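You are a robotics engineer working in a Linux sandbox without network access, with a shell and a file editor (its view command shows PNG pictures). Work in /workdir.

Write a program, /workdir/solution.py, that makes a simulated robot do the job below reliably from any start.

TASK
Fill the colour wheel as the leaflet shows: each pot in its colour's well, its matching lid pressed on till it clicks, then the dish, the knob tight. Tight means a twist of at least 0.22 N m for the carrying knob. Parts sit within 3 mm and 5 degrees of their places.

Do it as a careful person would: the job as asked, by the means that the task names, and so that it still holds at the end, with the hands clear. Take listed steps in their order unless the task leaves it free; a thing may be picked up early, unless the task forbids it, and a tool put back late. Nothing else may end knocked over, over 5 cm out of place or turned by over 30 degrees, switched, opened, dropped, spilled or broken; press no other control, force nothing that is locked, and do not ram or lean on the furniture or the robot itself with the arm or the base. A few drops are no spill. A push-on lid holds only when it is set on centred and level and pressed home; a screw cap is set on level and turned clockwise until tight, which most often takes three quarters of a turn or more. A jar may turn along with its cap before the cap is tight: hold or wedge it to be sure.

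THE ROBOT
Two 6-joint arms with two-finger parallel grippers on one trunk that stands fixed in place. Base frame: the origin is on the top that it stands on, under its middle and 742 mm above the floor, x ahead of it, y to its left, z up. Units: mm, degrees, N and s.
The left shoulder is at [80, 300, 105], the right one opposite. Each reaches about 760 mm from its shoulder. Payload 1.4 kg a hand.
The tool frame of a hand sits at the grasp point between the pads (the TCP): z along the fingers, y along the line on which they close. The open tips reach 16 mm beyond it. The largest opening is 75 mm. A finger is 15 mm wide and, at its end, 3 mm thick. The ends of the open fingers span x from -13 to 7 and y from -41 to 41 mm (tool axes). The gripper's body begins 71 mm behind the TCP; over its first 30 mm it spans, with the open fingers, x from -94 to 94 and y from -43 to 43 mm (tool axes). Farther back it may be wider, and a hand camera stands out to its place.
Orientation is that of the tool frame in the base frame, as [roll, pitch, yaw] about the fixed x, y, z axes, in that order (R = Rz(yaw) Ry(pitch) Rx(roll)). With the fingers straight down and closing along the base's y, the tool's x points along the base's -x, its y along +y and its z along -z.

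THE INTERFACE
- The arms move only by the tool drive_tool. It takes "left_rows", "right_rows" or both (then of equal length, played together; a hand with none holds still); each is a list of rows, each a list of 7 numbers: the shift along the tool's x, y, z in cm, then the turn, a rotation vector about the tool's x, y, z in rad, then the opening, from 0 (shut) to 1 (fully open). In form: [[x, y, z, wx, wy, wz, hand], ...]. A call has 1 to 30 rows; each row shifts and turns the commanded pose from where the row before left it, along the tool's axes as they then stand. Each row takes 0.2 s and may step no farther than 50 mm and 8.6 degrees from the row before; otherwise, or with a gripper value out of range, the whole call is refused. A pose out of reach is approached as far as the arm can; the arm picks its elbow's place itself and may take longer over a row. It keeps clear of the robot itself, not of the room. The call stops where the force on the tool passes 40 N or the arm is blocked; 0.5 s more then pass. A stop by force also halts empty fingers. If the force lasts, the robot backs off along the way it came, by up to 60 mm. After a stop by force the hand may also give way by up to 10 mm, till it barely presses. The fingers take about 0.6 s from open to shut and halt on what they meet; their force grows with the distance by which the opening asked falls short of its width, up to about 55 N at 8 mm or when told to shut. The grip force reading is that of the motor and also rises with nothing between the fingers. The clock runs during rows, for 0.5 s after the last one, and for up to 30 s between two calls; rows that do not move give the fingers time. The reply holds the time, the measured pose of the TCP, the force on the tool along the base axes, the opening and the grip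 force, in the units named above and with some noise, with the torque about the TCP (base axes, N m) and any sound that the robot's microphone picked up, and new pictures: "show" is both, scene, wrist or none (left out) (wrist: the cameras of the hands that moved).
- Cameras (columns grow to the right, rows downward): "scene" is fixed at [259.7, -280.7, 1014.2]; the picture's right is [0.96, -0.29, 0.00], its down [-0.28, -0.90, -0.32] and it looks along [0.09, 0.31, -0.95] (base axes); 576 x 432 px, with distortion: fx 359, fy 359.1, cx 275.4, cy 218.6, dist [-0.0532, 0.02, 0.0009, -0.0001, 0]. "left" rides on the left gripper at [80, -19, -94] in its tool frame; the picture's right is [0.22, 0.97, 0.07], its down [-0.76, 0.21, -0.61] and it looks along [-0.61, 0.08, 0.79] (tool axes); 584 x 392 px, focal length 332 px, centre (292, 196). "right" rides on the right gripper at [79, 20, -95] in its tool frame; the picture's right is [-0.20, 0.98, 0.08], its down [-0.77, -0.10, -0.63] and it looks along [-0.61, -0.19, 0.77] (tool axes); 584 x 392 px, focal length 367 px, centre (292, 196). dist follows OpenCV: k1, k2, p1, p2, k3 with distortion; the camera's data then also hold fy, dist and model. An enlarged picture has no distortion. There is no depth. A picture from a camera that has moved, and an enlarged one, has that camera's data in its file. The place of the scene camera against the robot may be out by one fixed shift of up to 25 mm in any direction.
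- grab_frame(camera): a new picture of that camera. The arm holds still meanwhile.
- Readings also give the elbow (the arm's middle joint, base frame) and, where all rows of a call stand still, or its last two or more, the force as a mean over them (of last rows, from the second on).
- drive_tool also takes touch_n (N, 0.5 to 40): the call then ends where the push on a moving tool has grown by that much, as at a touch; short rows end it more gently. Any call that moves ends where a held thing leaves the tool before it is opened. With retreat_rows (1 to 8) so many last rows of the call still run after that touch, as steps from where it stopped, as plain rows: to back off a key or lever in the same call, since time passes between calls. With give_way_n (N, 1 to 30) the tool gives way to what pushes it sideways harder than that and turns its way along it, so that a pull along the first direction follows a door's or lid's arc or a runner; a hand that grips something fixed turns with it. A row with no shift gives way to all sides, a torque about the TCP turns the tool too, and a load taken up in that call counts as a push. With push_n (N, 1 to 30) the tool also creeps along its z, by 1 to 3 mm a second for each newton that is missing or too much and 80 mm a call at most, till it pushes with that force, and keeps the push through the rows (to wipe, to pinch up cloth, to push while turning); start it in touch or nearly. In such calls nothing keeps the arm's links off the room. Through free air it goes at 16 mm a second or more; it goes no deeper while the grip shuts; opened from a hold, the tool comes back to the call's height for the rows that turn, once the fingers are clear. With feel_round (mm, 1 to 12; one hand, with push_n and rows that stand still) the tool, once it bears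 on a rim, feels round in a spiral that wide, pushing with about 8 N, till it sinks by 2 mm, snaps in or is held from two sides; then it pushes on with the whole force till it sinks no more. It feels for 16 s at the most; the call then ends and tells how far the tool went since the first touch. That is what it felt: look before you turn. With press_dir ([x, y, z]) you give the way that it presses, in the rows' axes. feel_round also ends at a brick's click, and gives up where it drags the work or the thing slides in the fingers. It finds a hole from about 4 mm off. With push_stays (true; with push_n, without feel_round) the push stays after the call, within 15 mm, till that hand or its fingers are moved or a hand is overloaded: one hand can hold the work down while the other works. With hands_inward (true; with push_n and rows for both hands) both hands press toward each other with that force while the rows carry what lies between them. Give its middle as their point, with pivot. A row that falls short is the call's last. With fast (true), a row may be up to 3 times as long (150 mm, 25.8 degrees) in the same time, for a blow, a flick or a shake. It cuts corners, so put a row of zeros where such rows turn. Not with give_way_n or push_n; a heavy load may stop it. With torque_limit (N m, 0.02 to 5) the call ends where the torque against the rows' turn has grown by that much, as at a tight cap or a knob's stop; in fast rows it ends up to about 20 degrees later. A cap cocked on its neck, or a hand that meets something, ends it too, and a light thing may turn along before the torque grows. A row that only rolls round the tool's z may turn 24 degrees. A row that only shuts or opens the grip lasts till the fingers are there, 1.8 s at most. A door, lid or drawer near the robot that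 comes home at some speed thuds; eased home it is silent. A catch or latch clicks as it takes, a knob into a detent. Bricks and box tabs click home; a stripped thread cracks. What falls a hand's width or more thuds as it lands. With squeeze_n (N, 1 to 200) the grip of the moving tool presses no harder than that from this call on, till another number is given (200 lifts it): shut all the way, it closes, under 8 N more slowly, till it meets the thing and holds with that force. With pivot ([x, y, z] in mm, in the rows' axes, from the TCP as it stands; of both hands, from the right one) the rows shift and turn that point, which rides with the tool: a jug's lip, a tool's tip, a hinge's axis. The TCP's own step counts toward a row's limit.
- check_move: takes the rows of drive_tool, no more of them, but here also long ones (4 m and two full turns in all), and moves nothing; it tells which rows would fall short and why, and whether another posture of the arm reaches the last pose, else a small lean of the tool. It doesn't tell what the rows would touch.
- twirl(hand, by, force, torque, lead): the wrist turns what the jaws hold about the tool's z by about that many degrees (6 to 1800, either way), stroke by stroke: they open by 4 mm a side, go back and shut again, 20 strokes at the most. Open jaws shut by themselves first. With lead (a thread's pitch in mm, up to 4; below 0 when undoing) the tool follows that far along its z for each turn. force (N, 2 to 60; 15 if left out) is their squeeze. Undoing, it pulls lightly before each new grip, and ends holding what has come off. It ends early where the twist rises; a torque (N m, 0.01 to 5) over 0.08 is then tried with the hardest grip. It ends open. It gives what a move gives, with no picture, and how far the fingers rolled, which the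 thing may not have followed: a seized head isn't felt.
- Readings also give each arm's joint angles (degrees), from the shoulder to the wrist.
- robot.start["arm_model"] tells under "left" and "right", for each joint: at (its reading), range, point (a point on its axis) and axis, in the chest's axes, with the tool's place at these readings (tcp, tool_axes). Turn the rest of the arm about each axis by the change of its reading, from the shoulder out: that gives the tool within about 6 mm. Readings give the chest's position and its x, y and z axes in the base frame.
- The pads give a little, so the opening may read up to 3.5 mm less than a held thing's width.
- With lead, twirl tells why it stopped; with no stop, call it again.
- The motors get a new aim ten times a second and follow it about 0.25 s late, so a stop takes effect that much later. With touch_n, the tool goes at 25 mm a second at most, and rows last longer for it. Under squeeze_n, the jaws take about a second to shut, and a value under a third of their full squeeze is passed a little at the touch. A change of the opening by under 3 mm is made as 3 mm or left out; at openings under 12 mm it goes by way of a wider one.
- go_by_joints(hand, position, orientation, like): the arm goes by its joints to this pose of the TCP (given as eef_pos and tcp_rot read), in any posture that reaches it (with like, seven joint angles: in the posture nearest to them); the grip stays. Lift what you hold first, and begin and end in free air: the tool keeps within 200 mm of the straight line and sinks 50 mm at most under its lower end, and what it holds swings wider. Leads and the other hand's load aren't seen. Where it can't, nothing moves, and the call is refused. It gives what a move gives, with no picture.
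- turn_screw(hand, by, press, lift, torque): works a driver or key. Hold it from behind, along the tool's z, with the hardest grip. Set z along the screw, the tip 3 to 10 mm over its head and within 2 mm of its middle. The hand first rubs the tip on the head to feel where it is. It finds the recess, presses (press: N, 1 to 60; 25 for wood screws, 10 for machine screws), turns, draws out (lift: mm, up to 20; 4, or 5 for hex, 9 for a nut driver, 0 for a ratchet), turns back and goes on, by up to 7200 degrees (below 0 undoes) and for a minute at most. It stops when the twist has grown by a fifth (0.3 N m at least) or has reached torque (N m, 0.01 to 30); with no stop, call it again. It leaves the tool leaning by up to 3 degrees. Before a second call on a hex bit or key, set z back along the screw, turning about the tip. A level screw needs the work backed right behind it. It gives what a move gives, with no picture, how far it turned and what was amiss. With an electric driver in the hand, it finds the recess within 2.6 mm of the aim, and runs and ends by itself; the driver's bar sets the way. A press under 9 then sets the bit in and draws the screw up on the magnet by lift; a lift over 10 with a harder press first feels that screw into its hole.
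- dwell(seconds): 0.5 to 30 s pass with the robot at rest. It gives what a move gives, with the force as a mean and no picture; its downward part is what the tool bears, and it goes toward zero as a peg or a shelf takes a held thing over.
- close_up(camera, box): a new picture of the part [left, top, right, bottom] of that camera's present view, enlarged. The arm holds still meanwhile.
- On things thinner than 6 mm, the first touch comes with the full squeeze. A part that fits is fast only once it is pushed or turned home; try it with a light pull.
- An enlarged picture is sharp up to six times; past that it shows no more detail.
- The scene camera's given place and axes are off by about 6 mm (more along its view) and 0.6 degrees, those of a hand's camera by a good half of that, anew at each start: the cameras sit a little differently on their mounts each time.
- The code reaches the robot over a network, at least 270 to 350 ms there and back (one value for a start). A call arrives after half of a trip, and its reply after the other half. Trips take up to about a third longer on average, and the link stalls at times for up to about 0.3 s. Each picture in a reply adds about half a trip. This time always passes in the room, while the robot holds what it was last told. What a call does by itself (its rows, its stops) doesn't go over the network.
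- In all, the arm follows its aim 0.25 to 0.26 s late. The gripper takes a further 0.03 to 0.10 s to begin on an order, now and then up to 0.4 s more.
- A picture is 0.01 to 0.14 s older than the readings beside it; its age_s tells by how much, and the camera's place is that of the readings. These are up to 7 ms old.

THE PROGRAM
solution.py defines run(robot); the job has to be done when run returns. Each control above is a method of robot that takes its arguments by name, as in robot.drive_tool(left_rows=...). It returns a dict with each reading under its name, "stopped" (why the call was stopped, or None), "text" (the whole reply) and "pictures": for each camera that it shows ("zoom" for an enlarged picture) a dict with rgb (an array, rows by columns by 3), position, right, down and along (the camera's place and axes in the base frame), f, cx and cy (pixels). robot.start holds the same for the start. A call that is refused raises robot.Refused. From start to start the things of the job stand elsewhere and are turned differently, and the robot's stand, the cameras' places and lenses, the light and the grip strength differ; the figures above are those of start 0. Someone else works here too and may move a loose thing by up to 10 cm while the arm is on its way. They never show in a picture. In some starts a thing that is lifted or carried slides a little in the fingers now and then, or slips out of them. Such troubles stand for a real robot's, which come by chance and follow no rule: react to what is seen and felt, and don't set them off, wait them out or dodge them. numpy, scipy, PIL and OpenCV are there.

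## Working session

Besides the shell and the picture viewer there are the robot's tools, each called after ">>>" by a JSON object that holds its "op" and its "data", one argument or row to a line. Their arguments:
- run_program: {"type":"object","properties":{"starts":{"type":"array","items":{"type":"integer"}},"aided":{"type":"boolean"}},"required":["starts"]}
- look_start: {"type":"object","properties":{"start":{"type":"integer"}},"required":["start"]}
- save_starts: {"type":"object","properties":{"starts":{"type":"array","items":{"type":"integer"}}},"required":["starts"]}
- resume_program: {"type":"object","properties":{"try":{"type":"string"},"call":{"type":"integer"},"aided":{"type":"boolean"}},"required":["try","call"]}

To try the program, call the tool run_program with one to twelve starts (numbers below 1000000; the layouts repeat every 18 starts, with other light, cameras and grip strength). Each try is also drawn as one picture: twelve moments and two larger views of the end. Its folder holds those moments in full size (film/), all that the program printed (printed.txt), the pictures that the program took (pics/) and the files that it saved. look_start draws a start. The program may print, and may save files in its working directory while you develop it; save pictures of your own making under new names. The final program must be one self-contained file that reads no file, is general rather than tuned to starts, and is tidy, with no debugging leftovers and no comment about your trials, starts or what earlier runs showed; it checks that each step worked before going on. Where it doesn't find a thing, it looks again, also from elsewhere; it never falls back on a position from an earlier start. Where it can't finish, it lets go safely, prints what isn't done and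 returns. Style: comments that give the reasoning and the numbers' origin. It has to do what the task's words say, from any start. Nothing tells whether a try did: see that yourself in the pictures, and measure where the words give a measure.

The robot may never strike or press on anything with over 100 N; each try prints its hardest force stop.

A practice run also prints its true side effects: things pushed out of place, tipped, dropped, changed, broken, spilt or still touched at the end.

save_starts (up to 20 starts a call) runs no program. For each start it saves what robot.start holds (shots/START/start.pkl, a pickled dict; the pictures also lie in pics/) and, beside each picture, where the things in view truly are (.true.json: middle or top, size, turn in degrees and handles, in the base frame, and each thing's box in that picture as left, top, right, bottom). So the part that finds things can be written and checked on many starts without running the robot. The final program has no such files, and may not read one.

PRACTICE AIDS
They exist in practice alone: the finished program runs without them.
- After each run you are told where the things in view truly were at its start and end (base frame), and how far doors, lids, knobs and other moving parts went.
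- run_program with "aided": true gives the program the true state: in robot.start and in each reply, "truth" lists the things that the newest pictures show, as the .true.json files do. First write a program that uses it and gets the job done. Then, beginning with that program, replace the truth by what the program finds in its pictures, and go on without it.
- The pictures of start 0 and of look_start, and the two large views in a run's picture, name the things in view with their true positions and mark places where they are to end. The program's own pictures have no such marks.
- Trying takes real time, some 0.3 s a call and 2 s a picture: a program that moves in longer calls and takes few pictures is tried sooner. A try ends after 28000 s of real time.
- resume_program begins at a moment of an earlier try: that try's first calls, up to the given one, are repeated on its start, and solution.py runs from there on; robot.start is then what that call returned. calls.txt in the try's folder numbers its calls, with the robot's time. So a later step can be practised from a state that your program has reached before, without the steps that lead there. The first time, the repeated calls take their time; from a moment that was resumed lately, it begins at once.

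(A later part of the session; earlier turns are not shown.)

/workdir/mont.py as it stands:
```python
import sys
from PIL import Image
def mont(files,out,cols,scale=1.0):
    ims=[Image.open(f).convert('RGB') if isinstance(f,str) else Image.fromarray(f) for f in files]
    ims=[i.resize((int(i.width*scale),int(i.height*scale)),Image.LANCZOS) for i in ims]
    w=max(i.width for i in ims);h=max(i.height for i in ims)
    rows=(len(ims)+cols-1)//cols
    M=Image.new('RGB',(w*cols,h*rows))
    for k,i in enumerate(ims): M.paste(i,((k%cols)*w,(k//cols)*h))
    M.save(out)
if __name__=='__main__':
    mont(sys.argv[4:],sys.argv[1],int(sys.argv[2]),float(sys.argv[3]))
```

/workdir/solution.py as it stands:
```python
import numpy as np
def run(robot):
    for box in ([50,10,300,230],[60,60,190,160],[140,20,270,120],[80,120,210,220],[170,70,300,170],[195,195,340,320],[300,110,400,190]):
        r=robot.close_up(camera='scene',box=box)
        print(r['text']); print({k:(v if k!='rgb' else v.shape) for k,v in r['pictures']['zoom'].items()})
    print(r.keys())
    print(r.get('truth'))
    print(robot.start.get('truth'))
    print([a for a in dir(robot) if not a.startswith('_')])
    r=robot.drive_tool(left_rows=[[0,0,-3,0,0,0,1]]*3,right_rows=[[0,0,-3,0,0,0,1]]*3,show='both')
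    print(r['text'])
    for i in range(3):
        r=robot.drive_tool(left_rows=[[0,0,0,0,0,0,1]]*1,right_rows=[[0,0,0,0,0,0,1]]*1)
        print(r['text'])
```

View /workdir/tmp/a.png

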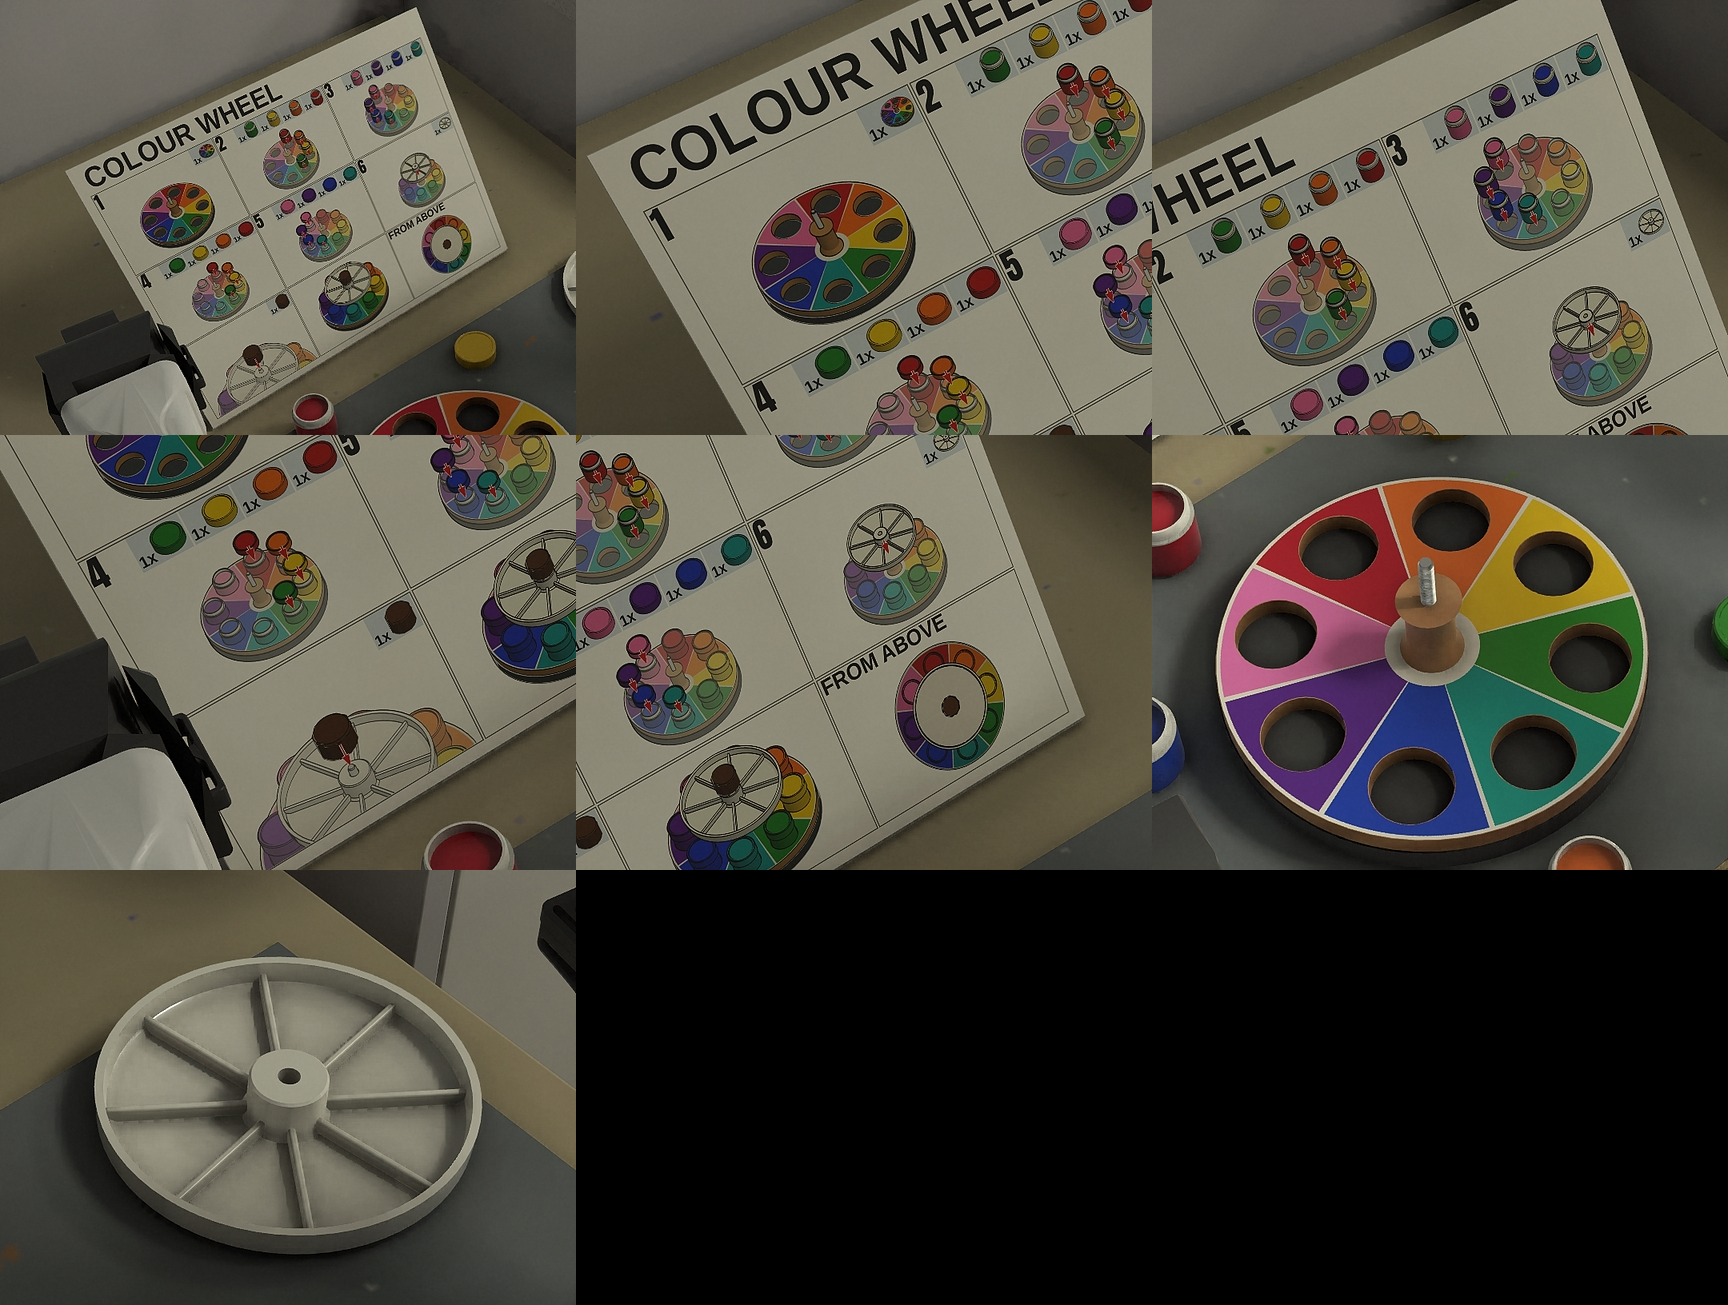

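View /workdir/runs/003_start15/film.png

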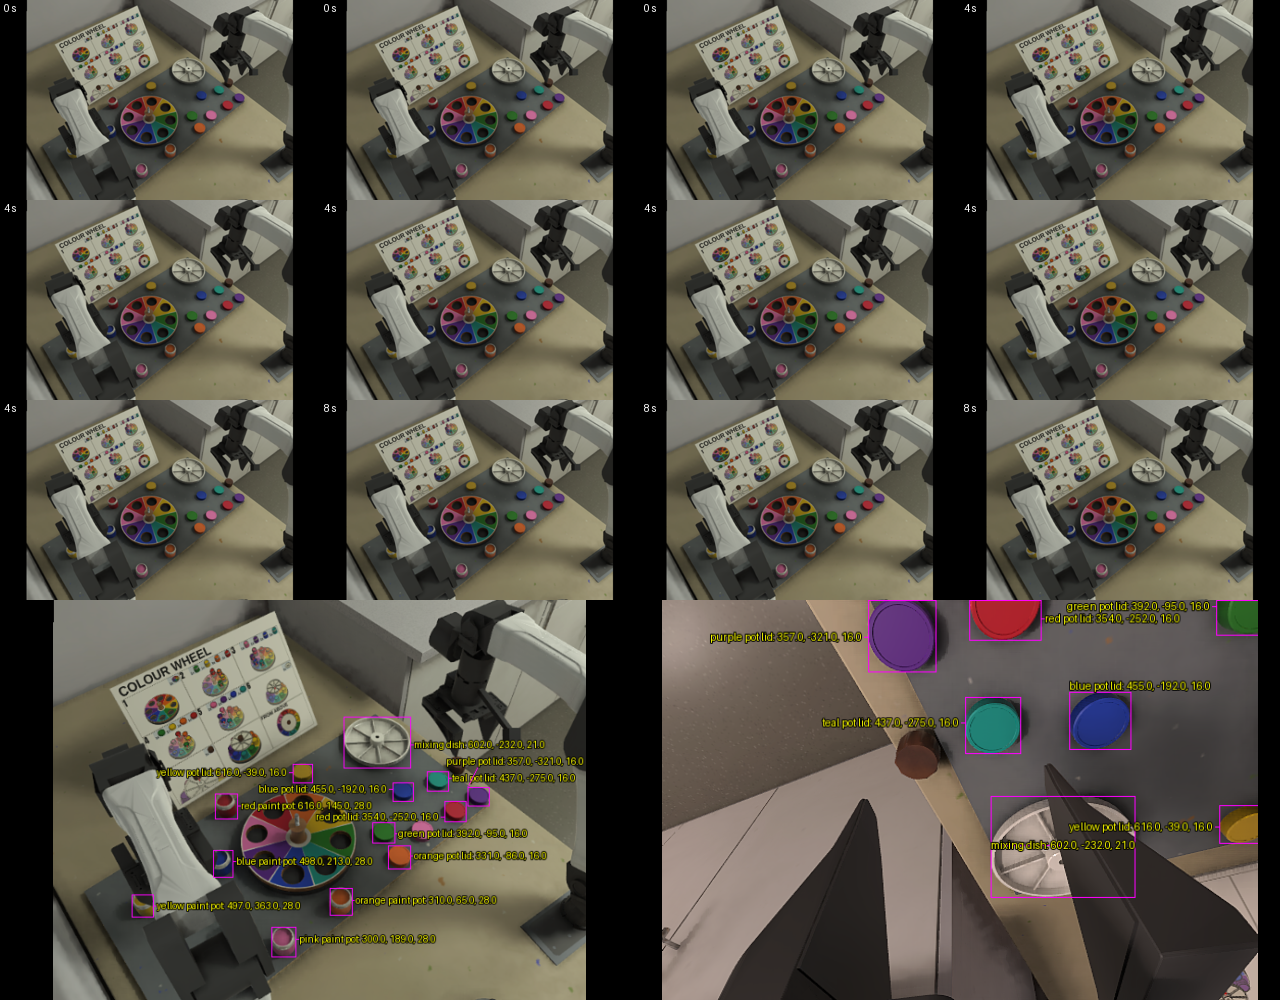

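```bash
cd /workdir; sed -n 16p runs/003_start15/printed.txt | python3 -c "
import sys
for t in eval(sys.stdin.read()): print(t)"; sed -n 18,45p runs/003_start15/printed.txt; cat runs/003_start15/pics/007_zoom.json
python3 -c "
import json,pickle,numpy as np
for s in range(18):
    d=json.load(open(f'shots/{s}/pics/000_scene.true.json'))
    print(s,' '.join('%s%s(%d,%d%s)'%(t['name'][:3],'P' if 'paint' in t['name'] else 'L' if 'lid' in t['name'] else '',t['centre'][0],t['centre'][1],' t%d'%t['tilt'] if t['tilt'] else '') for t in d['things']))
    st=pickle.load(open(f'shots/{s}/start.pkl','rb'))
    from scipy.spatial.transform import Rotation as R
    for h in ('left','right'):
        p=st['pictures'][h]; Rt=R.from_euler('xyz',st[h+'_tcp_rot'],degrees=True).as_matrix()
        print('    ',h,st[h+'_eef_pos'],np.round(Rt.T@(p['position']-st[h+'_eef_pos'])),np.round(Rt.T@p['along'],2),p['f'],p['rgb'].shape,p.get('dist'))
    p=st['pictures']['scene'];print('    ',p['position'],p['f'],p['rgb'].shape,p.get('model'))
"
```

```text
{'name': 'red paint pot', 'centre': [616.0, 145.0, 28.0], 'size': [41.0, 41.0, 38.0], 'yaw': 68.0, 'tilt': 0, 'foot_top_z': [9.0, 47.0]}
{'name': 'orange paint pot', 'centre': [310.0, 65.0, 28.0], 'size': [41.0, 41.0, 38.0], 'yaw': -81.0, 'tilt': 0, 'foot_top_z': [9.0, 47.0]}
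{'name': 'yellow paint pot', 'centre': [497.0, 363.0, 28.0], 'size': [41.0, 41.0, 38.0], 'yaw': -10.0, 'tilt': 0, 'foot_top_z': [9.0, 47.0]}
{'name': 'green paint pot', 'centre': [361.0, 249.0, 28.0], 'size': [41.0, 41.0, 38.0], 'yaw': 48.0, 'tilt': 0, 'foot_top_z': [9.0, 47.0]}
{'name': 'teal paint pot', 'centre': [455.0, 292.0, 28.0], 'size': [41.0, 41.0, 38.0], 'yaw': 153.0, 'tilt': 0, 'foot_top_z': [9.0, 47.0]}
{'name': 'blue paint pot', 'centre': [498.0, 213.0, 28.0], 'size': [41.0, 41.0, 38.0], 'yaw': 159.0, 'tilt': 0, 'foot_top_z': [9.0, 47.0]}
{'name': 'purple paint pot', 'centre': [523.0, 272.0, 28.0], 'size': [41.0, 41.0, 38.0], 'yaw': -173.0, 'tilt': 0, 'foot_top_z': [9.0, 47.0]}
{'name': 'pink paint pot', 'centre': [300.0, 189.0, 28.0], 'size': [41.0, 41.0, 38.0], 'yaw': 159.0, 'tilt': 0, 'foot_top_z': [9.0, 47.0]}
{'name': 'mixing dish', 'centre': [602.0, -232.0, 21.0], 'size': [153.0, 153.0, 24.0], 'yaw': -164.0, 'tilt': 0, 'foot_top_z': [9.0, 33.0]}
{'name': 'red pot lid', 'centre': [354.0, -252.0, 16.0], 'size': [43.0, 43.0, 13.0], 'yaw': 172.0, 'tilt': 0, 'foot_top_z': [9.0, 22.0]}
{'name': 'orange pot lid', 'centre': [331.0, -86.0, 16.0], 'size': [43.0, 43.0, 13.0], 'yaw': 130.0, 'tilt': 0, 'foot_top_z': [9.0, 22.0]}
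{'name': 'yellow pot lid', 'centre': [616.0, -39.0, 16.0], 'size': [43.0, 43.0, 13.0], 'yaw': 40.0, 'tilt': 0, 'foot_top_z': [9.0, 22.0]}
{'name': 'green pot lid', 'centre': [392.0, -95.0, 16.0], 'size': [43.0, 43.0, 13.0], 'yaw': 173.0, 'tilt': 0, 'foot_top_z': [9.0, 22.0]}
{'name': 'teal pot lid', 'centre': [437.0, -275.0, 16.0], 'size': [43.0, 43.0, 13.0], 'yaw': 73.0, 'tilt': 0, 'foot_top_z': [9.0, 22.0]}
{'name': 'blue pot lid', 'centre': [455.0, -192.0, 16.0], 'size': [43.0, 43.0, 13.0], 'yaw': -175.0, 'tilt': 0, 'foot_top_z': [9.0, 22.0]}
{'name': 'purple pot lid', 'centre': [357.0, -321.0, 16.0], 'size': [43.0, 43.0, 13.0], 'yaw': -141.0, 'tilt': 0, 'foot_top_z': [9.0, 22.0]}
['Refused', 'start']
time_s: 4.5
left_eef_pos: [402.3, 296.3, 156.0]
left_tcp_rot: [-179.5, 1.6, -179.4]
left_ft_force: [-5.2, -0.5, -2.0]
left_torque: [0.01, -0.06, 0.0]
left_width: 75.0
left_grip_force: 0.1
left_joint angles: [0.3, 25.3, 0.0, 66.1, 86.9, 89.5, 0.8]
left_elbow: [193.1, 299.0, 343.9]
left hand out of reach, approached as far as the arm can: row 1 (row 1: joint 4 at its end (1 is at the shoulder); short by 8.0 mm and 0.0 degrees)
right_eef_pos: [403.2, -297.4, 154.5]
right_tcp_rot: [179.4, 1.6, -179.9]
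right_ft_force: [-3.5, 0.5, -2.2]
right_torque: [-0.01, -0.03, -0.03]
right_width: 75.0
right_grip_force: 0.1
right_joint angles: [0.2, 25.5, 0.0, 66.2, 86.7, 89.4, 0.0]
right_elbow: [194.1, -300.0, 343.0]
right hand out of reach, approached as far as the arm can: row 1 (row 1: joint 4 at its end (1 is at the shoulder); short by 5.0 mm and 0.0 degrees)
left joints allow a turn about the tool's z of: [120.0, -120.0]
right joints allow a turn about the tool's z of: [120.0, -120.0]
chest position: [-0.0, -0.1, 104.8]
chest axes: [[1.0, 0.0, 0.0], [0.0, 1.0, 0.0], [0.0, 0.0, 1.0]]
time_s: 6.0
left_eef_pos: [399.4, 296.4, 156.5]
left_tcp_rot: [-179.5, 1.0, -179.4]
left_ft_force: [-3.4, -0.8, -2.0]
{"position": [-5.5, 303.9, 857.7], "right": [-0.5396, -0.8419, 0.0], "down": [-0.6696, 0.4292, -0.6061], "along": [0.5103, -0.3271, -0.7954], "f": 2881.0, "cx": -13.3, "cy": 564.9, "age_s": 0.043}0 redP(316,421) oraP(560,-34) yelP(565,414) greP(234,264 t29) teaP(381,430) bluP(400,296) purP(206,370 t19) pinP(285,99) mix(593,-210) redL(414,-213) oraL(444,-40) yelL(329,-128) greL(364,-244) teaL(507,-45) bluL(617,-39) purL(413,-116)
     left [399.6, 296.8, 114.9] [ 80. -19. -95.] [-0.61  0.08  0.79] 331.7 (392, 584, 3) None
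     right [399.1, -297.0, 130.4] [ 79.  20. -95.] [-0.61 -0.19  0.77] 366.9 (392, 584, 3) None
     [ 259.7 -280.7 1014.2] 359.0 (432, 576, 3) radial
1 redP(589,294) oraP(366,316) yelP(515,188) greP(576,-270) teaP(400,237) bluP(402,119) purP(586,228) pinP(622,3) mix(489,-364) redL(397,-268) oraL(193,-327 t18) yelL(306,22) greL(374,-342) teaL(255,-154) bluL(464,-247) purL(217,-412)
     left [399.1, 296.5, 130.0] [ 81. -18. -98.] [-0.61  0.07  0.79] 322.7 (392, 584, 3) None
     right [399.2, -296.9, 130.4] [ 86.  11. -96.] [-0.69 -0.15  0.71] 356.3 (392, 584, 3) None
     [ 167.   144.8 1016.8] 488.5 (432, 576, 3) radial
2 redP(329,-125) oraP(200,229) yelP(232,375) greP(247,289) teaP(333,168) bluP(425,349) purP(318,372) pinP(498,228) mix(395,-319) redL(248,-287) oraL(493,-120) yelL(180,1) greL(189,-92) bluL(238,-367) purL(159,114 t17) pinL(258,-180)
     left [399.0, 296.5, 129.9] [ 77. -17. -95.] [-0.68  0.13  0.72] 368.0 (392, 584, 3) None
     right [399.6, -297.0, 130.7] [ 80.  20. -95.] [-0.62 -0.11  0.78] 345.3 (392, 584, 3) None
     [ -479.9 -1101.1  1105. ] 583.6 (432, 576, 3) radial
3 oraP(280,421) yelP(288,181) greP(234,312 t19) teaP(615,302) bluP(462,448) purP(336,140) pinP(657,-44) mix(567,-228) redL(436,-236) oraL(332,-302 t24) yelL(344,-219) greL(416,-135) teaL(492,-74) bluL(336,-136) purL(294,43) pinL(315,-59)
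     left [399.4, 296.6, 111.1] [ 76. -14. -95.] [-0.66  0.09  0.74] 308.5 (392, 584, 3) None
     right [398.9, -296.9, 130.7] [ 80.  17. -92.] [-0.6  -0.08  0.8 ] 312.0 (392, 584, 3) None
     [ 242.4 -165.8 1006.9] 431.7 (432, 576, 3) radial
4 redP(401,325) oraP(279,341) yelP(520,40) greP(158,300 t27) teaP(313,259) bluP(525,258) purP(233,508 t90) pinP(386,507) mix(518,-128) redL(207,188) oraL(226,-283 t18) yelL(365,-60) greL(367,-212) teaL(228,27) bluL(214,128) purL(262,-123)
     left [399.0, 296.3, 131.4] [  86.  -20. -100.] [-0.64  0.09  0.77] 317.4 (392, 584, 3) None
     right [398.8, -296.4, 130.6] [ 77.  21. -95.] [-0.65 -0.07  0.76] 310.4 (392, 584, 3) None
     [ -44.9    8.8 1367.9] 566.5 (432, 576, 3) radial
5 redP(343,375) oraP(230,-54 t90) yelP(366,308) greP(491,314) teaP(493,370) bluP(628,262) purP(278,167) pinP(401,205) mix(465,-192) redL(356,-188) oraL(279,-375 t24) yelL(286,-252) greL(344,-257) teaL(292,-112) bluL(527,-336) purL(445,-301)
     left [399.2, 296.4, 129.9] [ 81. -18. -96.] [-0.69  0.08  0.72] 337.6 (392, 584, 3) None
     right [398.8, -296.9, 130.5] [ 85.  13. -99.] [-0.61 -0.14  0.78] 350.9 (392, 584, 3) None
     [-473.6 -936.8 1259.7] 572.1 (432, 576, 3) radial
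6 redP(315,363) oraP(234,160) yelP(466,-81) greP(337,231) teaP(314,160) bluP(470,324) purP(130,87) pinP(239,301) mix(436,-284) redL(178,-23) oraL(170,-374 t26) yelL(271,-337) greL(350,-153) teaL(269,-197) bluL(239,-143) purL(185,-254)
     left [399.1, 296.6, 119.5] [ 82. -23. -99.] [-0.69  0.15  0.71] 338.6 (392, 584, 3) None
     right [399.3, -296.7, 130.8] [ 85.  13. -98.] [-0.66 -0.11  0.74] 295.1 (392, 584, 3) None
     [ -82.5 -921.7  914.4] 566.5 (432, 576, 3) radial
7 redP(235,420) oraP(203,201 t27) yelP(520,-96) greP(404,262) teaP(293,495) bluP(532,402) purP(582,75) pinP(555,288) mix(555,-195) redL(268,28) oraL(351,-300) yelL(337,-219) greL(401,-163) teaL(244,119) bluL(302,-147) purL(307,-72)
     left [399.9, 296.9, 136.5] [ 78. -11. -97.] [-0.66  0.13  0.74] 297.8 (392, 584, 3) None
     right [399.4, -296.7, 130.6] [ 85.  21. -99.] [-0.69 -0.14  0.71] 311.6 (392, 584, 3) None
     [ 330.7 -170.4 1032.1] 378.7 (432, 576, 3) radial
8 redP(425,295) oraP(424,191) yelP(374,275) greP(314,-100) teaP(553,192) bluP(339,108) purP(673,192) pinP(347,171) mix(490,-367) redL(444,-252) oraL(313,-407) yelL(313,-244) greL(616,-213) teaL(327,-152) bluL(387,-247) purL(395,-165)
     left [398.9, 296.0, 132.5] [  86.  -23. -100.] [-0.67  0.16  0.72] 354.9 (392, 584, 3) None
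     right [399.7, -296.8, 130.6] [ 79.  14. -95.] [-0.59 -0.1   0.8 ] 361.3 (392, 584, 3) None
     [ -160.2 -1096.3  1298.7] 560.9 (432, 576, 3) radial
9 redP(289,225) oraP(256,306 t21) yelP(472,206) greP(593,247) teaP(259,173 t27) bluP(437,-246) purP(456,416 t25) pinP(416,238) mix(545,-311) redL(349,-292) oraL(292,-300) yelL(582,-106) greL(271,-12) teaL(277,-207) bluL(278,75) purL(410,-103)
     left [399.1, 296.6, 123.8] [ 87. -12. -98.] [-0.63  0.19  0.76] 303.4 (392, 584, 3) None
     right [399.2, -296.7, 130.5] [ 85.  14. -95.] [-0.66 -0.07  0.75] 311.5 (392, 584, 3) None
     [ 201.2  -46.9 1069. ] 473.0 (432, 576, 3) radial
10 redP(331,268) oraP(310,305) yelP(592,368) greP(636,-65) teaP(604,297) purP(368,451) pinP(539,365) mix(589,-218) redL(475,-73) greL(314,-295 t24) teaL(388,-318) bluL(325,131) purL(325,43) pinL(447,-299) car(459,387) whe(491,71)
     left [399.6, 295.8, 129.6] [ 81. -22. -97.] [-0.65  0.18  0.74] 363.3 (392, 584, 3) None
     right [399.5, -297.0, 130.9] [ 89.  14. -99.] [-0.62 -0.12  0.78] 292.3 (392, 584, 3) None
     [ -50.4 -619.  1125.1] 555.3 (432, 576, 3) radial
11 redP(679,169) oraP(496,52) yelP(558,149) greP(323,149) teaP(581,194) bluP(403,147) purP(426,-275) pinP(415,231) mix(495,-441) redL(289,-228) oraL(213,-425 t23) yelL(360,-417) greL(314,-344) teaL(233,-308 t27) bluL(364,-223) purL(291,-34 t23)
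     left [389.5, 219.1, 130.2] [ 82. -18. -97.] [-0.6   0.18  0.78] 305.7 (392, 584, 3) None
     right [399.3, -296.8, 130.6] [ 86.  12. -98.] [-0.67 -0.08  0.74] 365.6 (392, 584, 3) None
     [ -696.5 -1319.4  1563.5] 583.6 (432, 576, 3) radial
12 redP(488,-50) oraP(432,448) yelP(361,511) greP(560,239) teaP(444,304) bluP(276,448) purP(514,407) pinP(388,371) mix(538,-157) redL(257,2 t26) oraL(311,-289 t17) yelL(239,72 t24) greL(286,-44) teaL(244,172) bluL(392,-202) purL(328,-179)
     left [399.4, 296.3, 130.2] [ 79. -17. -99.] [-0.62  0.13  0.77] 328.8 (392, 584, 3) None
     right [398.8, -296.9, 130.5] [ 86.  17. -96.] [-0.7  -0.11  0.7 ] 294.4 (392, 584, 3) None
     [ 196.7  -37.5 1050.1] 413.9 (432, 576, 3) radial
13 redP(451,278) oraP(670,132) yelP(661,20) greP(564,316) teaP(420,321) bluP(329,-18) purP(644,239) pinP(329,124) mix(511,-316) redL(307,-236) oraL(411,172) yelL(323,-422 t20) greL(329,46 t23) teaL(279,-398) bluL(365,-378) purL(408,-242)
     left [398.9, 296.5, 122.3] [ 88. -22. -99.] [-0.67  0.16  0.73] 295.4 (392, 584, 3) None
     right [399.4, -296.3, 130.6] [ 81.  16. -93.] [-0.69 -0.11  0.72] 302.7 (392, 584, 3) None
     [-491.1 -767.9 1410.5] 595.4 (432, 576, 3) radial
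14 redP(267,316 t26) oraP(259,207 t21) yelP(581,317) greP(474,376) teaP(320,189) bluP(526,-172) purP(468,167) pinP(350,399) mix(534,-302) redL(445,-191) oraL(374,-264) yelL(349,-179) greL(277,-30) teaL(326,-310) bluL(261,-121 t26) purL(266,141 t23)
     left [399.4, 295.8, 133.9] [ 84. -20. -97.] [-0.61  0.12  0.78] 359.4 (392, 584, 3) None
     right [400.0, -296.5, 130.8] [ 84.  18. -99.] [-0.67 -0.21  0.72] 353.6 (392, 584, 3) None
     [ -808.6 -1092.2  1582.3] 572.1 (432, 576, 3) radial
15 redP(616,145) oraP(310,65) yelP(497,363) greP(361,249) teaP(455,292) bluP(498,213) purP(523,272) pinP(300,189) mix(602,-232) redL(354,-252) oraL(331,-86) yelL(616,-39) greL(392,-95) teaL(437,-275) bluL(455,-192) purL(357,-321)
     left [399.5, 296.3, 134.9] [ 76. -10. -95.] [-0.57  0.16  0.8 ] 363.5 (392, 584, 3) None
     right [399.2, -297.0, 130.5] [ 78.  14. -94.] [-0.61 -0.1   0.79] 305.4 (392, 584, 3) None
     [ -5.5 303.9 857.7] 533.2 (432, 576, 3) radial
16 redP(247,283) oraP(635,-17) yelP(603,271) greP(240,355 t20) teaP(365,291) bluP(347,370) purP(303,152) pinP(437,399) mix(568,-267) redL(346,-261) oraL(407,-338) yelL(299,14) greL(311,58) teaL(464,-220) bluL(477,-319) pinL(399,-117)
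     left [399.7, 296.2, 120.6] [ 85. -19. -98.] [-0.65  0.1   0.76] 334.5 (392, 584, 3) None
     right [399.4, -296.9, 130.7] [ 87.  11. -99.] [-0.58 -0.17  0.8 ] 321.2 (392, 584, 3) None
     [  59.  -615.  1199.1] 577.8 (432, 576, 3) radial
17 redP(603,131) oraP(497,412) yelP(549,302) greP(584,-15) teaP(293,228) bluP(313,310) purP(229,464) pinP(480,266) mix(623,-186) redL(413,-182) oraL(366,-251) yelL(478,-130) greL(374,-115) teaL(277,64) purL(352,-187) pinL(469,-250)
     left [399.7, 296.3, 118.7] [  84.  -20. -100.] [-0.69  0.1   0.72] 345.8 (392, 584, 3) None
     right [399.5, -297.0, 130.7] [ 79.  17. -93.] [-0.69 -0.07  0.72] 312.1 (392, 584, 3) None
     [-106.9 -965.6 1330.6] 589.5 (432, 576, 3) radial
```

```bash
cd /workdir; mkdir -p src exp; cat > src/kin0.py <<'E'
import numpy as np, pickle, cv2
from scipy.spatial.transform import Rotation
def unit(v): return np.asarray(v,float)/np.linalg.norm(v)
def rot(axis,deg): return Rotation.from_rotvec(unit(axis)*np.radians(deg)).as_matrix()
def pose(R,p):
    T=np.eye(4);T[:3,:3]=R;T[:3,3]=p;return T
def inv(T): return pose(T[:3,:3].T,-T[:3,:3].T@T[:3,3])
def rotvec(R): return Rotation.from_matrix(R[:3,:3]).as_rotvec()
def tool_R(yaw,pitch):
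    return rot([0,0,1],yaw)@rot([0,1,0],-pitch)@np.diag([-1.,1,-1])
J=[0,1,3,4,5,6]
class Kin:
    def __init__(s,m,chest):
        s.at=np.array(m['at'])[J]; s.rng=np.array(m['range'])[J]
        s.pt=np.array(m['point'])[J]+chest; s.ax=np.array([unit(a) for a in np.array(m['axis'])[J]])
        U,_,V=np.linalg.svd(np.array(m['tool_axes']).T)
        s.T0=pose(U@V,np.array(m['tcp'])+chest)
    def frames(s,q):
        T=np.eye(4);P=[];A=[]
        for i in range(6):
            P.append(T[:3,:3]@s.pt[i]+T[:3,3]);A.append(T[:3,:3]@s.ax[i])
            R=rot(s.ax[i],q[i]-s.at[i]);T=T@pose(R,s.pt[i]-R@s.pt[i])
        return T@s.T0,np.array(P),np.array(A)
    def fk(s,q): return s.frames(q)[0]
    def ik(s,T,q=None):
        q=np.array(s.at if q is None else q,float)
        for _ in range(80):
            F,P,A=s.frames(q)
            e=np.r_[T[:3,3]-F[:3,3],200*rotvec(T[:3,:3]@F[:3,:3].T)]
            if np.linalg.norm(e)<1e-3: return q
            Jm=np.c_[np.cross(A,F[:3,3]-P),200*A].T
            d=np.degrees(np.linalg.solve(Jm.T@Jm+np.eye(6)*10,Jm.T@e))
            q=np.clip(q+d*min(1,15/abs(d).max()),s.rng[:,0]+2,s.rng[:,1]-2)
        return None
def read_pose(r,h): return pose(Rotation.from_euler('xyz',r[h+'_tcp_rot'],degrees=True).as_matrix(),r[h+'_eef_pos'])
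class Log:
    def __init__(s,robot): s.r=robot;s.start=robot.start;s.Refused=robot.Refused;s.log=[('start',{},robot.start)]
    def __getattr__(s,n):
        def f(**k):
            r=getattr(s.r,n)(**k);s.log.append((n,k,r));return r
        return f
    def note(s,k,v): s.log.append(('note',k,v))
    def save(s):
        out=[]
        for n,k,r in s.log:
            if n!='note':
                r=dict(r);r['pictures']={c:{**p,'rgb':cv2.imencode('.png',p['rgb'])[1]} for c,p in r.get('pictures',{}).items()}
            out.append((n,k,r))
        pickle.dump(out,open('log.pkl','wb'))
class Arm0:
    def __init__(s,robot,h):
        s.r=robot;s.h=h;s.k=Kin(robot.start['arm_model'][h],np.array([0,0,105.]));s.cmd=read_pose(robot.start,h);s.q=s.k.at.copy();s.g=1;s.last=robot.start
    def rows(s,Ts,**kw):
        rows=[]
        for T in Ts:
            D=inv(s.cmd)@T;rows.append([*map(float,D[:3,3]/10),*map(float,rotvec(D)),s.g]);s.cmd=T
        for i in range(0,len(rows),30):
            k=dict(kw)
            if i+30<len(rows): k.pop('show',None)
            s.last=s.r.drive_tool(**{s.h+'_rows':rows[i:i+30]},**k)
        s.r.note('cmd',(s.h,s.cmd))
        return s.last
    def goto(s,T,step=25,hold=1,**kw):
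        q0=s.k.ik(s.cmd,s.q);q=s.k.ik(T,s.q)
        if q is None: return None
        Ts=[s.k.fk(q0+(q-q0)*t) for t in np.linspace(0,1,11)]
        L=max(max(np.linalg.norm(a[:3,3]-b[:3,3])/step,np.degrees(np.linalg.norm(rotvec(inv(a)@b)))/5) for a,b in zip(Ts,Ts[1:]))*10
        n=int(L)+2;s.q=q
        return s.rows([s.k.fk(q0+(q-q0)*(1-np.cos(np.pi*t))/2) for t in np.linspace(0,1,n+1)[1:]]+[T]*hold,**kw)
    def err(s):
        M=read_pose(s.last,s.h);return np.round(np.r_[M[:3,3]-s.cmd[:3,3],np.degrees(rotvec(M[:3,:3]@s.cmd[:3,:3].T))],1)
    def qerr(s):
        return np.round(s.k.ik(read_pose(s.last,s.h),s.q)-s.k.ik(s.cmd,s.q),2)
E
cat > exp/e1.py <<'E'
def run(robot):
    robot=Log(robot)
    a=Arm0(robot,'left')
    T=pose(tool_R(-20,10),[380,230,140])
    a.goto(T);print(a.err(),a.qerr())
    for d in ([.5,0,0],[-.5,0,0],[0,.5,0],[0,-.5,0],[0,0,-.5],[0,0,.5]):
        print(d)
        for i in range(10):
            T=T.copy();T[:3,3]+=d;a.rows([T]);print(a.last['left_eef_pos'],a.err(),a.qerr(),a.last['left_ft_force'])
    for i in range(3):
        a.last=robot.dwell(seconds=2);print(a.err())
    robot.save()
E
cat src/kin0.py exp/e1.py > solution.py
```

```text
(no output)
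```

>>> {"op": "run_program", "data": {
  "starts": [10]
}}

```text
start 10: the program ran to its end; ended at 74 s after 64 calls; force stops 0; side effects: none; picture: runs/004_start10/film.png
truly, at the start (base frame, mm): red paint pot middle [331.0, 268.0, 22.0], turned -77.0 degrees; orange paint pot middle [310.0, 305.0, 22.0], turned -178.0 degrees; yellow paint pot middle [592.0, 368.0, 22.0], turned 160.0 degrees; green paint pot middle [636.0, -65.0, 22.0], turned -78.0 degrees; teal paint pot middle [604.0, 297.0, 22.0], turned 24.0 degrees; purple paint pot middle [368.0, 451.0, 22.0], turned 110.0 degrees; pink paint pot middle [539.0, 365.0, 22.0], turned -172.0 degrees; mixing dish middle [589.0, -218.0, 16.0], turned -138.0 degrees; red pot lid middle [475.0, -73.0, 11.0], turned -83.0 degrees; green pot lid middle [314.0, -295.0, 7.0], turned 4.0 degrees; teal pot lid middle [388.0, -318.0, 11.0], turned -162.0 degrees; blue pot lid middle [325.0, 131.0, 11.0], turned 147.0 degrees; purple pot lid middle [325.0, 43.0, 11.0], turned 125.0 degrees; pink pot lid middle [447.0, -299.0, 11.0], turned 62.0 degrees; carrying knob middle [459.0, 387.0, 18.0], turned -76.0 degrees; wheel base middle [491.0, 71.0, 53.0], turned -87.0 degrees
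truly, at the end (base frame, mm): red paint pot middle [331.0, 268.0, 22.0], turned -77.0 degrees; orange paint pot middle [310.0, 305.0, 22.0], turned -178.0 degrees; yellow paint pot middle [592.0, 368.0, 22.0], turned 160.0 degrees; green paint pot middle [636.0, -65.0, 22.0], turned -78.0 degrees; teal paint pot middle [604.0, 297.0, 22.0], turned 24.0 degrees; blue paint pot middle [581.0, 436.0, 22.0], turned 62.0 degrees; purple paint pot middle [368.0, 451.0, 22.0], turned 110.0 degrees; pink paint pot middle [539.0, 365.0, 22.0], turned -172.0 degrees; mixing dish middle [589.0, -218.0, 16.0], turned -138.0 degrees; red pot lid middle [475.0, -73.0, 11.0], turned -83.0 degrees; green pot lid middle [314.0, -295.0, 7.0], turned 4.0 degrees; teal pot lid middle [388.0, -318.0, 11.0], turned -162.0 degrees; blue pot lid middle [325.0, 131.0, 11.0], turned 147.0 degrees; purple pot lid middle [325.0, 43.0, 11.0], turned 125.0 degrees; pink pot lid middle [447.0, -299.0, 11.0], turned 62.0 degrees; carrying knob middle [459.0, 387.0, 18.0], turned -76.0 degrees
2.  -0.9  0.4  0.5 -0.4] [-0.13  0.15  0.03  0.4   0.19 -0.53] [-0.3, 1.1, -0.9]
[378.3, 231.7, 139.4] [-1.7  1.7 -0.6  0.4  0.5 -0.5] [-0.06  0.08  0.05  0.45  0.18 -0.56] [-1.3, 1.1, -0.9]
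[0, 0, -0.5]
[378.4, 231.4, 139.3] [-1.6  1.4 -0.2  0.4  0.5 -0.6] [-0.01  0.12 -0.09  0.55  0.18 -0.61] [-2.9, 1.2, -2.4]
[378.4, 231.4, 139.2] [-1.6  1.4  0.2  0.4  0.5 -0.5] [-0.01  0.13 -0.19  0.65  0.19 -0.52] [-2.9, 1.0, -1.4]
[378.4, 231.4, 139.2] [-1.6  1.4  0.7  0.4  0.5 -0.5] [-0.01  0.14 -0.32  0.76  0.19 -0.52] [-2.7, 1.9, -1.5]
[378.7, 231.7, 139.1] [-1.3  1.7  1.1  0.4  0.5 -0.5] [-0.07  0.2  -0.48  0.87  0.18 -0.58] [-0.9, 0.5, -1.0]
[378.8, 231.7, 139.1] [-1.2  1.7  1.6  0.4  0.5 -0.5] [-0.08  0.23 -0.64  0.99  0.18 -0.58] [-1.7, 1.1, 0.6]
[379.3, 231.2, 138.1] [-0.7  1.2  1.1  0.4  0.4 -0.5] [-0.02  0.26 -0.56  0.78  0.18 -0.52] [-0.9, 0.3, 1.3]
[379.5, 231.1, 138.1] [-0.5  1.1  1.6  0.3  0.3 -0.5] [-0.02  0.22 -0.63  0.79  0.16 -0.52] [0.8, 1.3, 0.8]
[378.9, 232.2, 136.8] [-1.1  2.2  0.8  0.4  0.5 -0.4] [-0.17  0.21 -0.43  0.8   0.18 -0.57] [0.9, 0.5, 1.3]
[379.0, 232.2, 136.8] [-1.   2.2  1.3  0.4  0.5 -0.4] [-0.17  0.24 -0.58  0.92  0.18 -0.57] [1.1, -0.3, 2.1]
[379.1, 232.3, 135.9] [-0.9  2.3  0.9  0.4  0.4 -0.3] [-0.2   0.15 -0.39  0.71  0.18 -0.5 ] [0.5, 0.9, 0.5]
[0, 0, 0.5]
[379.2, 232.3, 135.9] [-0.8  2.3  0.4  0.4  0.4 -0.3] [-0.2   0.17 -0.29  0.6   0.18 -0.51] [0.7, 0.0, 0.8]
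[379.2, 232.3, 135.9] [-0.8  2.3 -0.1  0.4  0.4 -0.3] [-0.2   0.16 -0.17  0.49  0.18 -0.51] [0.5, -0.7, 1.8]
[379.2, 231.9, 136.0] [-0.8  1.9 -0.5  0.4  0.4 -0.4] [-0.13  0.17 -0.09  0.4   0.17 -0.54] [-0.8, 0.3, -0.3]
[379.3, 232.3, 136.0] [-0.7  2.3 -1.   0.4  0.4 -0.3] [-0.21  0.17  0.03  0.28  0.18 -0.51] [-2.1, 0.6, -1.4]
[380.8, 231.7, 137.7] [ 0.8  1.7  0.2  0.3 -0.  -0.3] [-0.14  0.15 -0.23  0.15  0.22 -0.53] [-2.0, 0.7, -1.6]
[380.7, 231.9, 137.7] [ 0.7  1.9 -0.3  0.3 -0.  -0.3] [-0.17  0.11 -0.07  0.03  0.21 -0.56] [-0.5, -0.3, 0.7]
[381.1, 232.0, 138.1] [ 1.1  2.  -0.4  0.3 -0.  -0.3] [-0.2   0.2  -0.15  0.02  0.21 -0.59] [-2.3, 0.5, -1.5]
[381.3, 231.3, 138.4] [ 1.3  1.3 -0.6  0.3 -0.1 -0.4] [-0.09  0.17 -0.07 -0.13  0.19 -0.58] [-1.8, 1.0, -1.8]
[381.3, 230.9, 139.4] [ 1.3  0.9 -0.1  0.2 -0.2 -0.4] [-0.04  0.11 -0.11 -0.13  0.19 -0.53] [-1.3, 0.6, -1.8]
[381.0, 230.9, 139.4] [ 1.   0.9 -0.6  0.3 -0.1 -0.4] [-0.02  0.13 -0.02 -0.14  0.21 -0.51] [-1.1, 0.4, -2.3]
[ 1.   0.9 -0.6  0.3 -0.1 -0.4]
[ 1.   0.9 -0.6  0.3 -0.1 -0.4]
[ 1.   0.9 -0.6  0.3 -0.1 -0.4]
```

>>> {"op": "save_starts", "data": {
  "starts": [18,19,20,21,22,23,24,25,26,27,28,29,30,31,32,33,34,35]
}}

```text
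shots/18: start.pkl, pics/000_scene.true.json, pics/000_right.true.json, pics/000_left.true.json
shots/19: start.pkl, pics/000_scene.true.json, pics/000_right.true.json, pics/000_left.true.json
shots/20: start.pkl, pics/000_scene.true.json, pics/000_right.true.json, pics/000_left.true.json
shots/21: start.pkl, pics/000_scene.true.json, pics/000_right.true.json, pics/000_left.true.json
shots/22: start.pkl, pics/000_scene.true.json, pics/000_right.true.json, pics/000_left.true.json
shots/23: start.pkl, pics/000_scene.true.json, pics/000_right.true.json, pics/000_left.true.json
shots/24: start.pkl, pics/000_scene.true.json, pics/000_right.true.json, pics/000_left.true.json
shots/25: start.pkl, pics/000_scene.true.json, pics/000_right.true.json, pics/000_left.true.json
shots/26: start.pkl, pics/000_scene.true.json, pics/000_right.true.json, pics/000_left.true.json
shots/27: start.pkl, pics/000_scene.true.json, pics/000_right.true.json, pics/000_left.true.json
shots/28: start.pkl, pics/000_scene.true.json, pics/000_right.true.json, pics/000_left.true.json
shots/29: start.pkl, pics/000_scene.true.json, pics/000_right.true.json, pics/000_left.true.json
shots/30: start.pkl, pics/000_scene.true.json, pics/000_right.true.json, pics/000_left.true.json
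shots/31: start.pkl, pics/000_scene.true.json, pics/000_right.true.json, pics/000_left.true.json
shots/32: start.pkl, pics/000_scene.true.json, pics/000_right.true.json, pics/000_left.true.json
shots/33: start.pkl, pics/000_scene.true.json, pics/000_right.true.json, pics/000_left.true.json
shots/34: start.pkl, pics/000_scene.true.json, pics/000_right.true.json, pics/000_left.true.json
shots/35: start.pkl, pics/000_scene.true.json, pics/000_right.true.json, pics/000_left.true.json
```

```bash
cd /workdir; head -34 runs/004_start10/printed.txt | cut -d']' -f1-3; python3 -c "
import json,pickle,numpy as np
for s in range(18,36):
    d=json.load(open(f'shots/{s}/pics/000_scene.true.json'))
    print(s,' '.join('%s%s(%d,%d%s)'%(t['name'][:3],'P' if 'paint' in t['name'] else 'L' if 'lid' in t['name'] else str(t['size']),t['centre'][0],t['centre'][1],' t%d'%t['tilt'] if t['tilt'] else '') for t in d['things'] if t['tilt'] or 'pot' not in t['name'] or 'red' in t['name']))
"; python3 mont.py tmp/a.png 6 0.55 shots/{18..35}/pics/000_scene.png
```

```text
[-2.3  1.4 -0.9  0.2  0.6  0.9] [-0.15 -0.02  0.24  0.36  0.2   0.73]
[0.5, 0, 0]
[377.9, 231.4, 138.8] [-2.6  1.4 -1.2  0.3  0.6  0.5] [-0.06 -0.01  0.29  0.39  0.26  0.42
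[379.7, 231.7, 139.8] [-1.3  1.7 -0.2  0.3  0.4  0.5] [-0.17  0.09 -0.06  0.45  0.22  0.31
[380.0, 231.7, 139.8] [-1.5  1.7 -0.2  0.3  0.4  0.5] [-0.17  0.05 -0.01  0.44  0.22  0.32
[380.8, 231.1, 139.7] [-1.2  1.1 -0.3  0.2  0.3  0.4] [-0.08  0.05  0.02  0.32  0.2   0.31
[382.2, 230.6, 140.1] [-0.3  0.6  0.1  0.2  0.2  0.4] [-0.04  0.18 -0.25  0.34  0.2   0.35
[382.4, 230.6, 140.2] [-0.6  0.6  0.2  0.2  0.2  0.4] [-0.03  0.12 -0.19  0.35  0.2   0.36
[383.1, 230.4, 140.5] [-0.4  0.4  0.5  0.2  0.2  0.4] [-0.01  0.08 -0.21  0.31  0.19  0.38
[383.6, 230.8, 140.8] [-0.4  0.8  0.8  0.1  0.1  0.5] [-0.08 -0.03 -0.15  0.25  0.18  0.41
[384.4, 230.5, 140.3] [-0.1  0.5  0.3  0.2  0.2  0.5] [-0.04  0.14 -0.24  0.28  0.2   0.45
[384.4, 230.7, 140.2] [-0.6  0.7  0.2  0.2  0.2  0.5] [-0.05  0.02 -0.07  0.22  0.2   0.44
[-0.5, 0, 0]
[384.4, 230.7, 140.2] [-0.1  0.7  0.2  0.2  0.2  0.5] [-0.07  0.13 -0.2   0.25  0.2   0.42
[384.2, 230.2, 140.2] [0.2 0.2 0.2 0.2 0.2 0.4] [ 0.    0.22 -0.32  0.28  0.19  0.39
[384.3, 230.7, 140.3] [0.8 0.7 0.3 0.2 0.2 0.5] [-0.1   0.33 -0.48  0.33  0.19  0.39
[383.6, 230.6, 139.5] [ 0.6  0.6 -0.5  0.2  0.2  0.4] [-0.07  0.37 -0.35  0.25  0.19  0.32
[382.9, 230.6, 139.1] [ 0.4  0.6 -0.9  0.2  0.3  0.4] [-0.06  0.42 -0.31  0.27  0.21  0.33
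[382.9, 230.6, 139.1] [ 0.9  0.6 -0.9  0.2  0.3  0.4] [-0.07  0.53 -0.44  0.3   0.2   0.31
[381.2, 230.0, 138.5] [-0.3  0.  -1.5  0.3  0.5  0.3] [ 0.08  0.47 -0.23  0.34  0.24  0.37
[381.3, 230.4, 138.5] [ 0.3  0.4 -1.5  0.3  0.5  0.3] [-0.    0.58 -0.37  0.37  0.22  0.28
[381.5, 230.9, 139.6] [ 1.   0.9 -0.4  0.2  0.3  0.4] [-0.13  0.54 -0.58  0.41  0.19  0.26
[380.7, 230.7, 138.6] [ 0.7  0.7 -1.4  0.3  0.5  0.3] [-0.07  0.66 -0.49  0.41  0.21  0.22
[0, 0.5, 0]
[379.8, 230.9, 139.0] [-0.2  0.4 -1.   0.3  0.5  0.3] [ 0.01  0.48 -0.36  0.45  0.23  0.3 
[379.4, 231.7, 139.3] [-0.6  0.7 -0.7  0.3  0.5  0.4] [-0.02  0.38 -0.3   0.5   0.24  0.36
[379.2, 232.3, 139.3] [-0.8  0.8 -0.7  0.3  0.5  0.5] [-0.04  0.33 -0.24  0.48  0.25  0.44
[379.2, 232.3, 139.3] [-0.8  0.3 -0.7  0.3  0.5  0.5] [ 0.04  0.36 -0.27  0.49  0.27  0.52
[379.2, 232.8, 139.0] [-0.8  0.3 -1.   0.3  0.5  0.4] [ 0.05  0.35 -0.2   0.42  0.25  0.43
[379.1, 233.8, 138.7] [-0.9  0.8 -1.3  0.3  0.6  0.4] [-0.02  0.4  -0.18  0.46  0.25  0.36
[379.4, 234.7, 138.7] [-0.6  1.2 -1.3  0.3  0.6  0.4] [-0.1   0.44 -0.24  0.47  0.24  0.28
[379.7, 235.6, 139.0] [-0.3  1.6 -1.   0.4  0.6  0.4] [-0.13  0.49 -0.36  0.53  0.34  0.26
[379.9, 236.7, 139.0] [-0.1  2.2 -1.   0.4  0.6  0.4] [-0.23  0.5  -0.38  0.54  0.32  0.15
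[380.0, 237.0, 139.0] [ 0.   2.  -1.   0.4  0.6  0.4] [-0.2   0.53 -0.42  0.55  0.33  0.18
18 redP(316,421) purP(206,370 t19) mix[151.0, 151.0, 24.0](593,-210) redL(414,-213) pinL(288,7 t25) car[36.0, 36.0, 28.0](399,349) whe[224.0, 224.0, 101.0](467,112)
19 redP(589,294) mix[154.0, 154.0, 24.0](489,-364) redL(397,-268) oraL(193,-327 t18)
20 redP(329,-125) mix[145.0, 145.0, 23.0](395,-319) redL(248,-287) teaL(138,-225 t18) purL(159,114 t17)
21 redP(496,408) mix[150.0, 150.0, 23.0](567,-228) redL(436,-236) oraL(332,-302 t24)
22 redP(401,325) greP(158,300 t27) purP(233,508 t90) mix[148.0, 148.0, 23.0](518,-128) redL(207,188)
23 redP(343,375) oraP(230,-54 t90) mix[145.0, 145.0, 23.0](465,-192) redL(356,-188) oraL(279,-375 t24)
24 redP(315,363) mix[152.0, 152.0, 24.0](436,-284) redL(178,-23) oraL(170,-374 t26)
25 oraP(203,201 t27) mix[147.0, 147.0, 23.0](555,-195) redL(268,28)
26 redP(425,295) mix[152.0, 152.0, 24.0](490,-367) redL(444,-252)
27 redP(289,225) oraP(256,306 t21) teaP(259,173 t27) purP(456,416 t25) mix[145.0, 145.0, 23.0](545,-311) redL(349,-292)
28 redP(331,268) mix[147.0, 147.0, 23.0](589,-218) redL(475,-73) greL(314,-295 t24) car[35.0, 35.0, 27.0](459,387) whe[217.0, 217.0, 98.0](491,71)
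29 redP(679,169) mix[144.0, 144.0, 22.0](495,-441) redL(289,-228) oraL(213,-425 t23) teaL(233,-308 t27) purL(291,-34 t23)
30 redP(488,-50) mix[146.0, 146.0, 23.0](538,-157) redL(257,2 t26) oraL(311,-289 t17) yelL(239,72 t24)
31 redP(451,278) mix[153.0, 153.0, 24.0](511,-316) redL(307,-236) yelL(323,-422 t20) greL(329,46 t23)
32 redP(267,316 t26) oraP(259,207 t21) mix[144.0, 144.0, 22.0](534,-302) redL(445,-191) bluL(261,-121 t26) purL(266,141 t23)
33 redP(616,145) mix[153.0, 153.0, 24.0](602,-232) redL(354,-252)
34 redP(247,283) greP(240,355 t20) mix[149.0, 149.0, 23.0](568,-267) redL(346,-261)
35 redP(603,131) mix[149.0, 149.0, 23.0](623,-186) redL(413,-182) car[36.0, 36.0, 27.0](203,369) whe[221.0, 221.0, 100.0](446,104)
```

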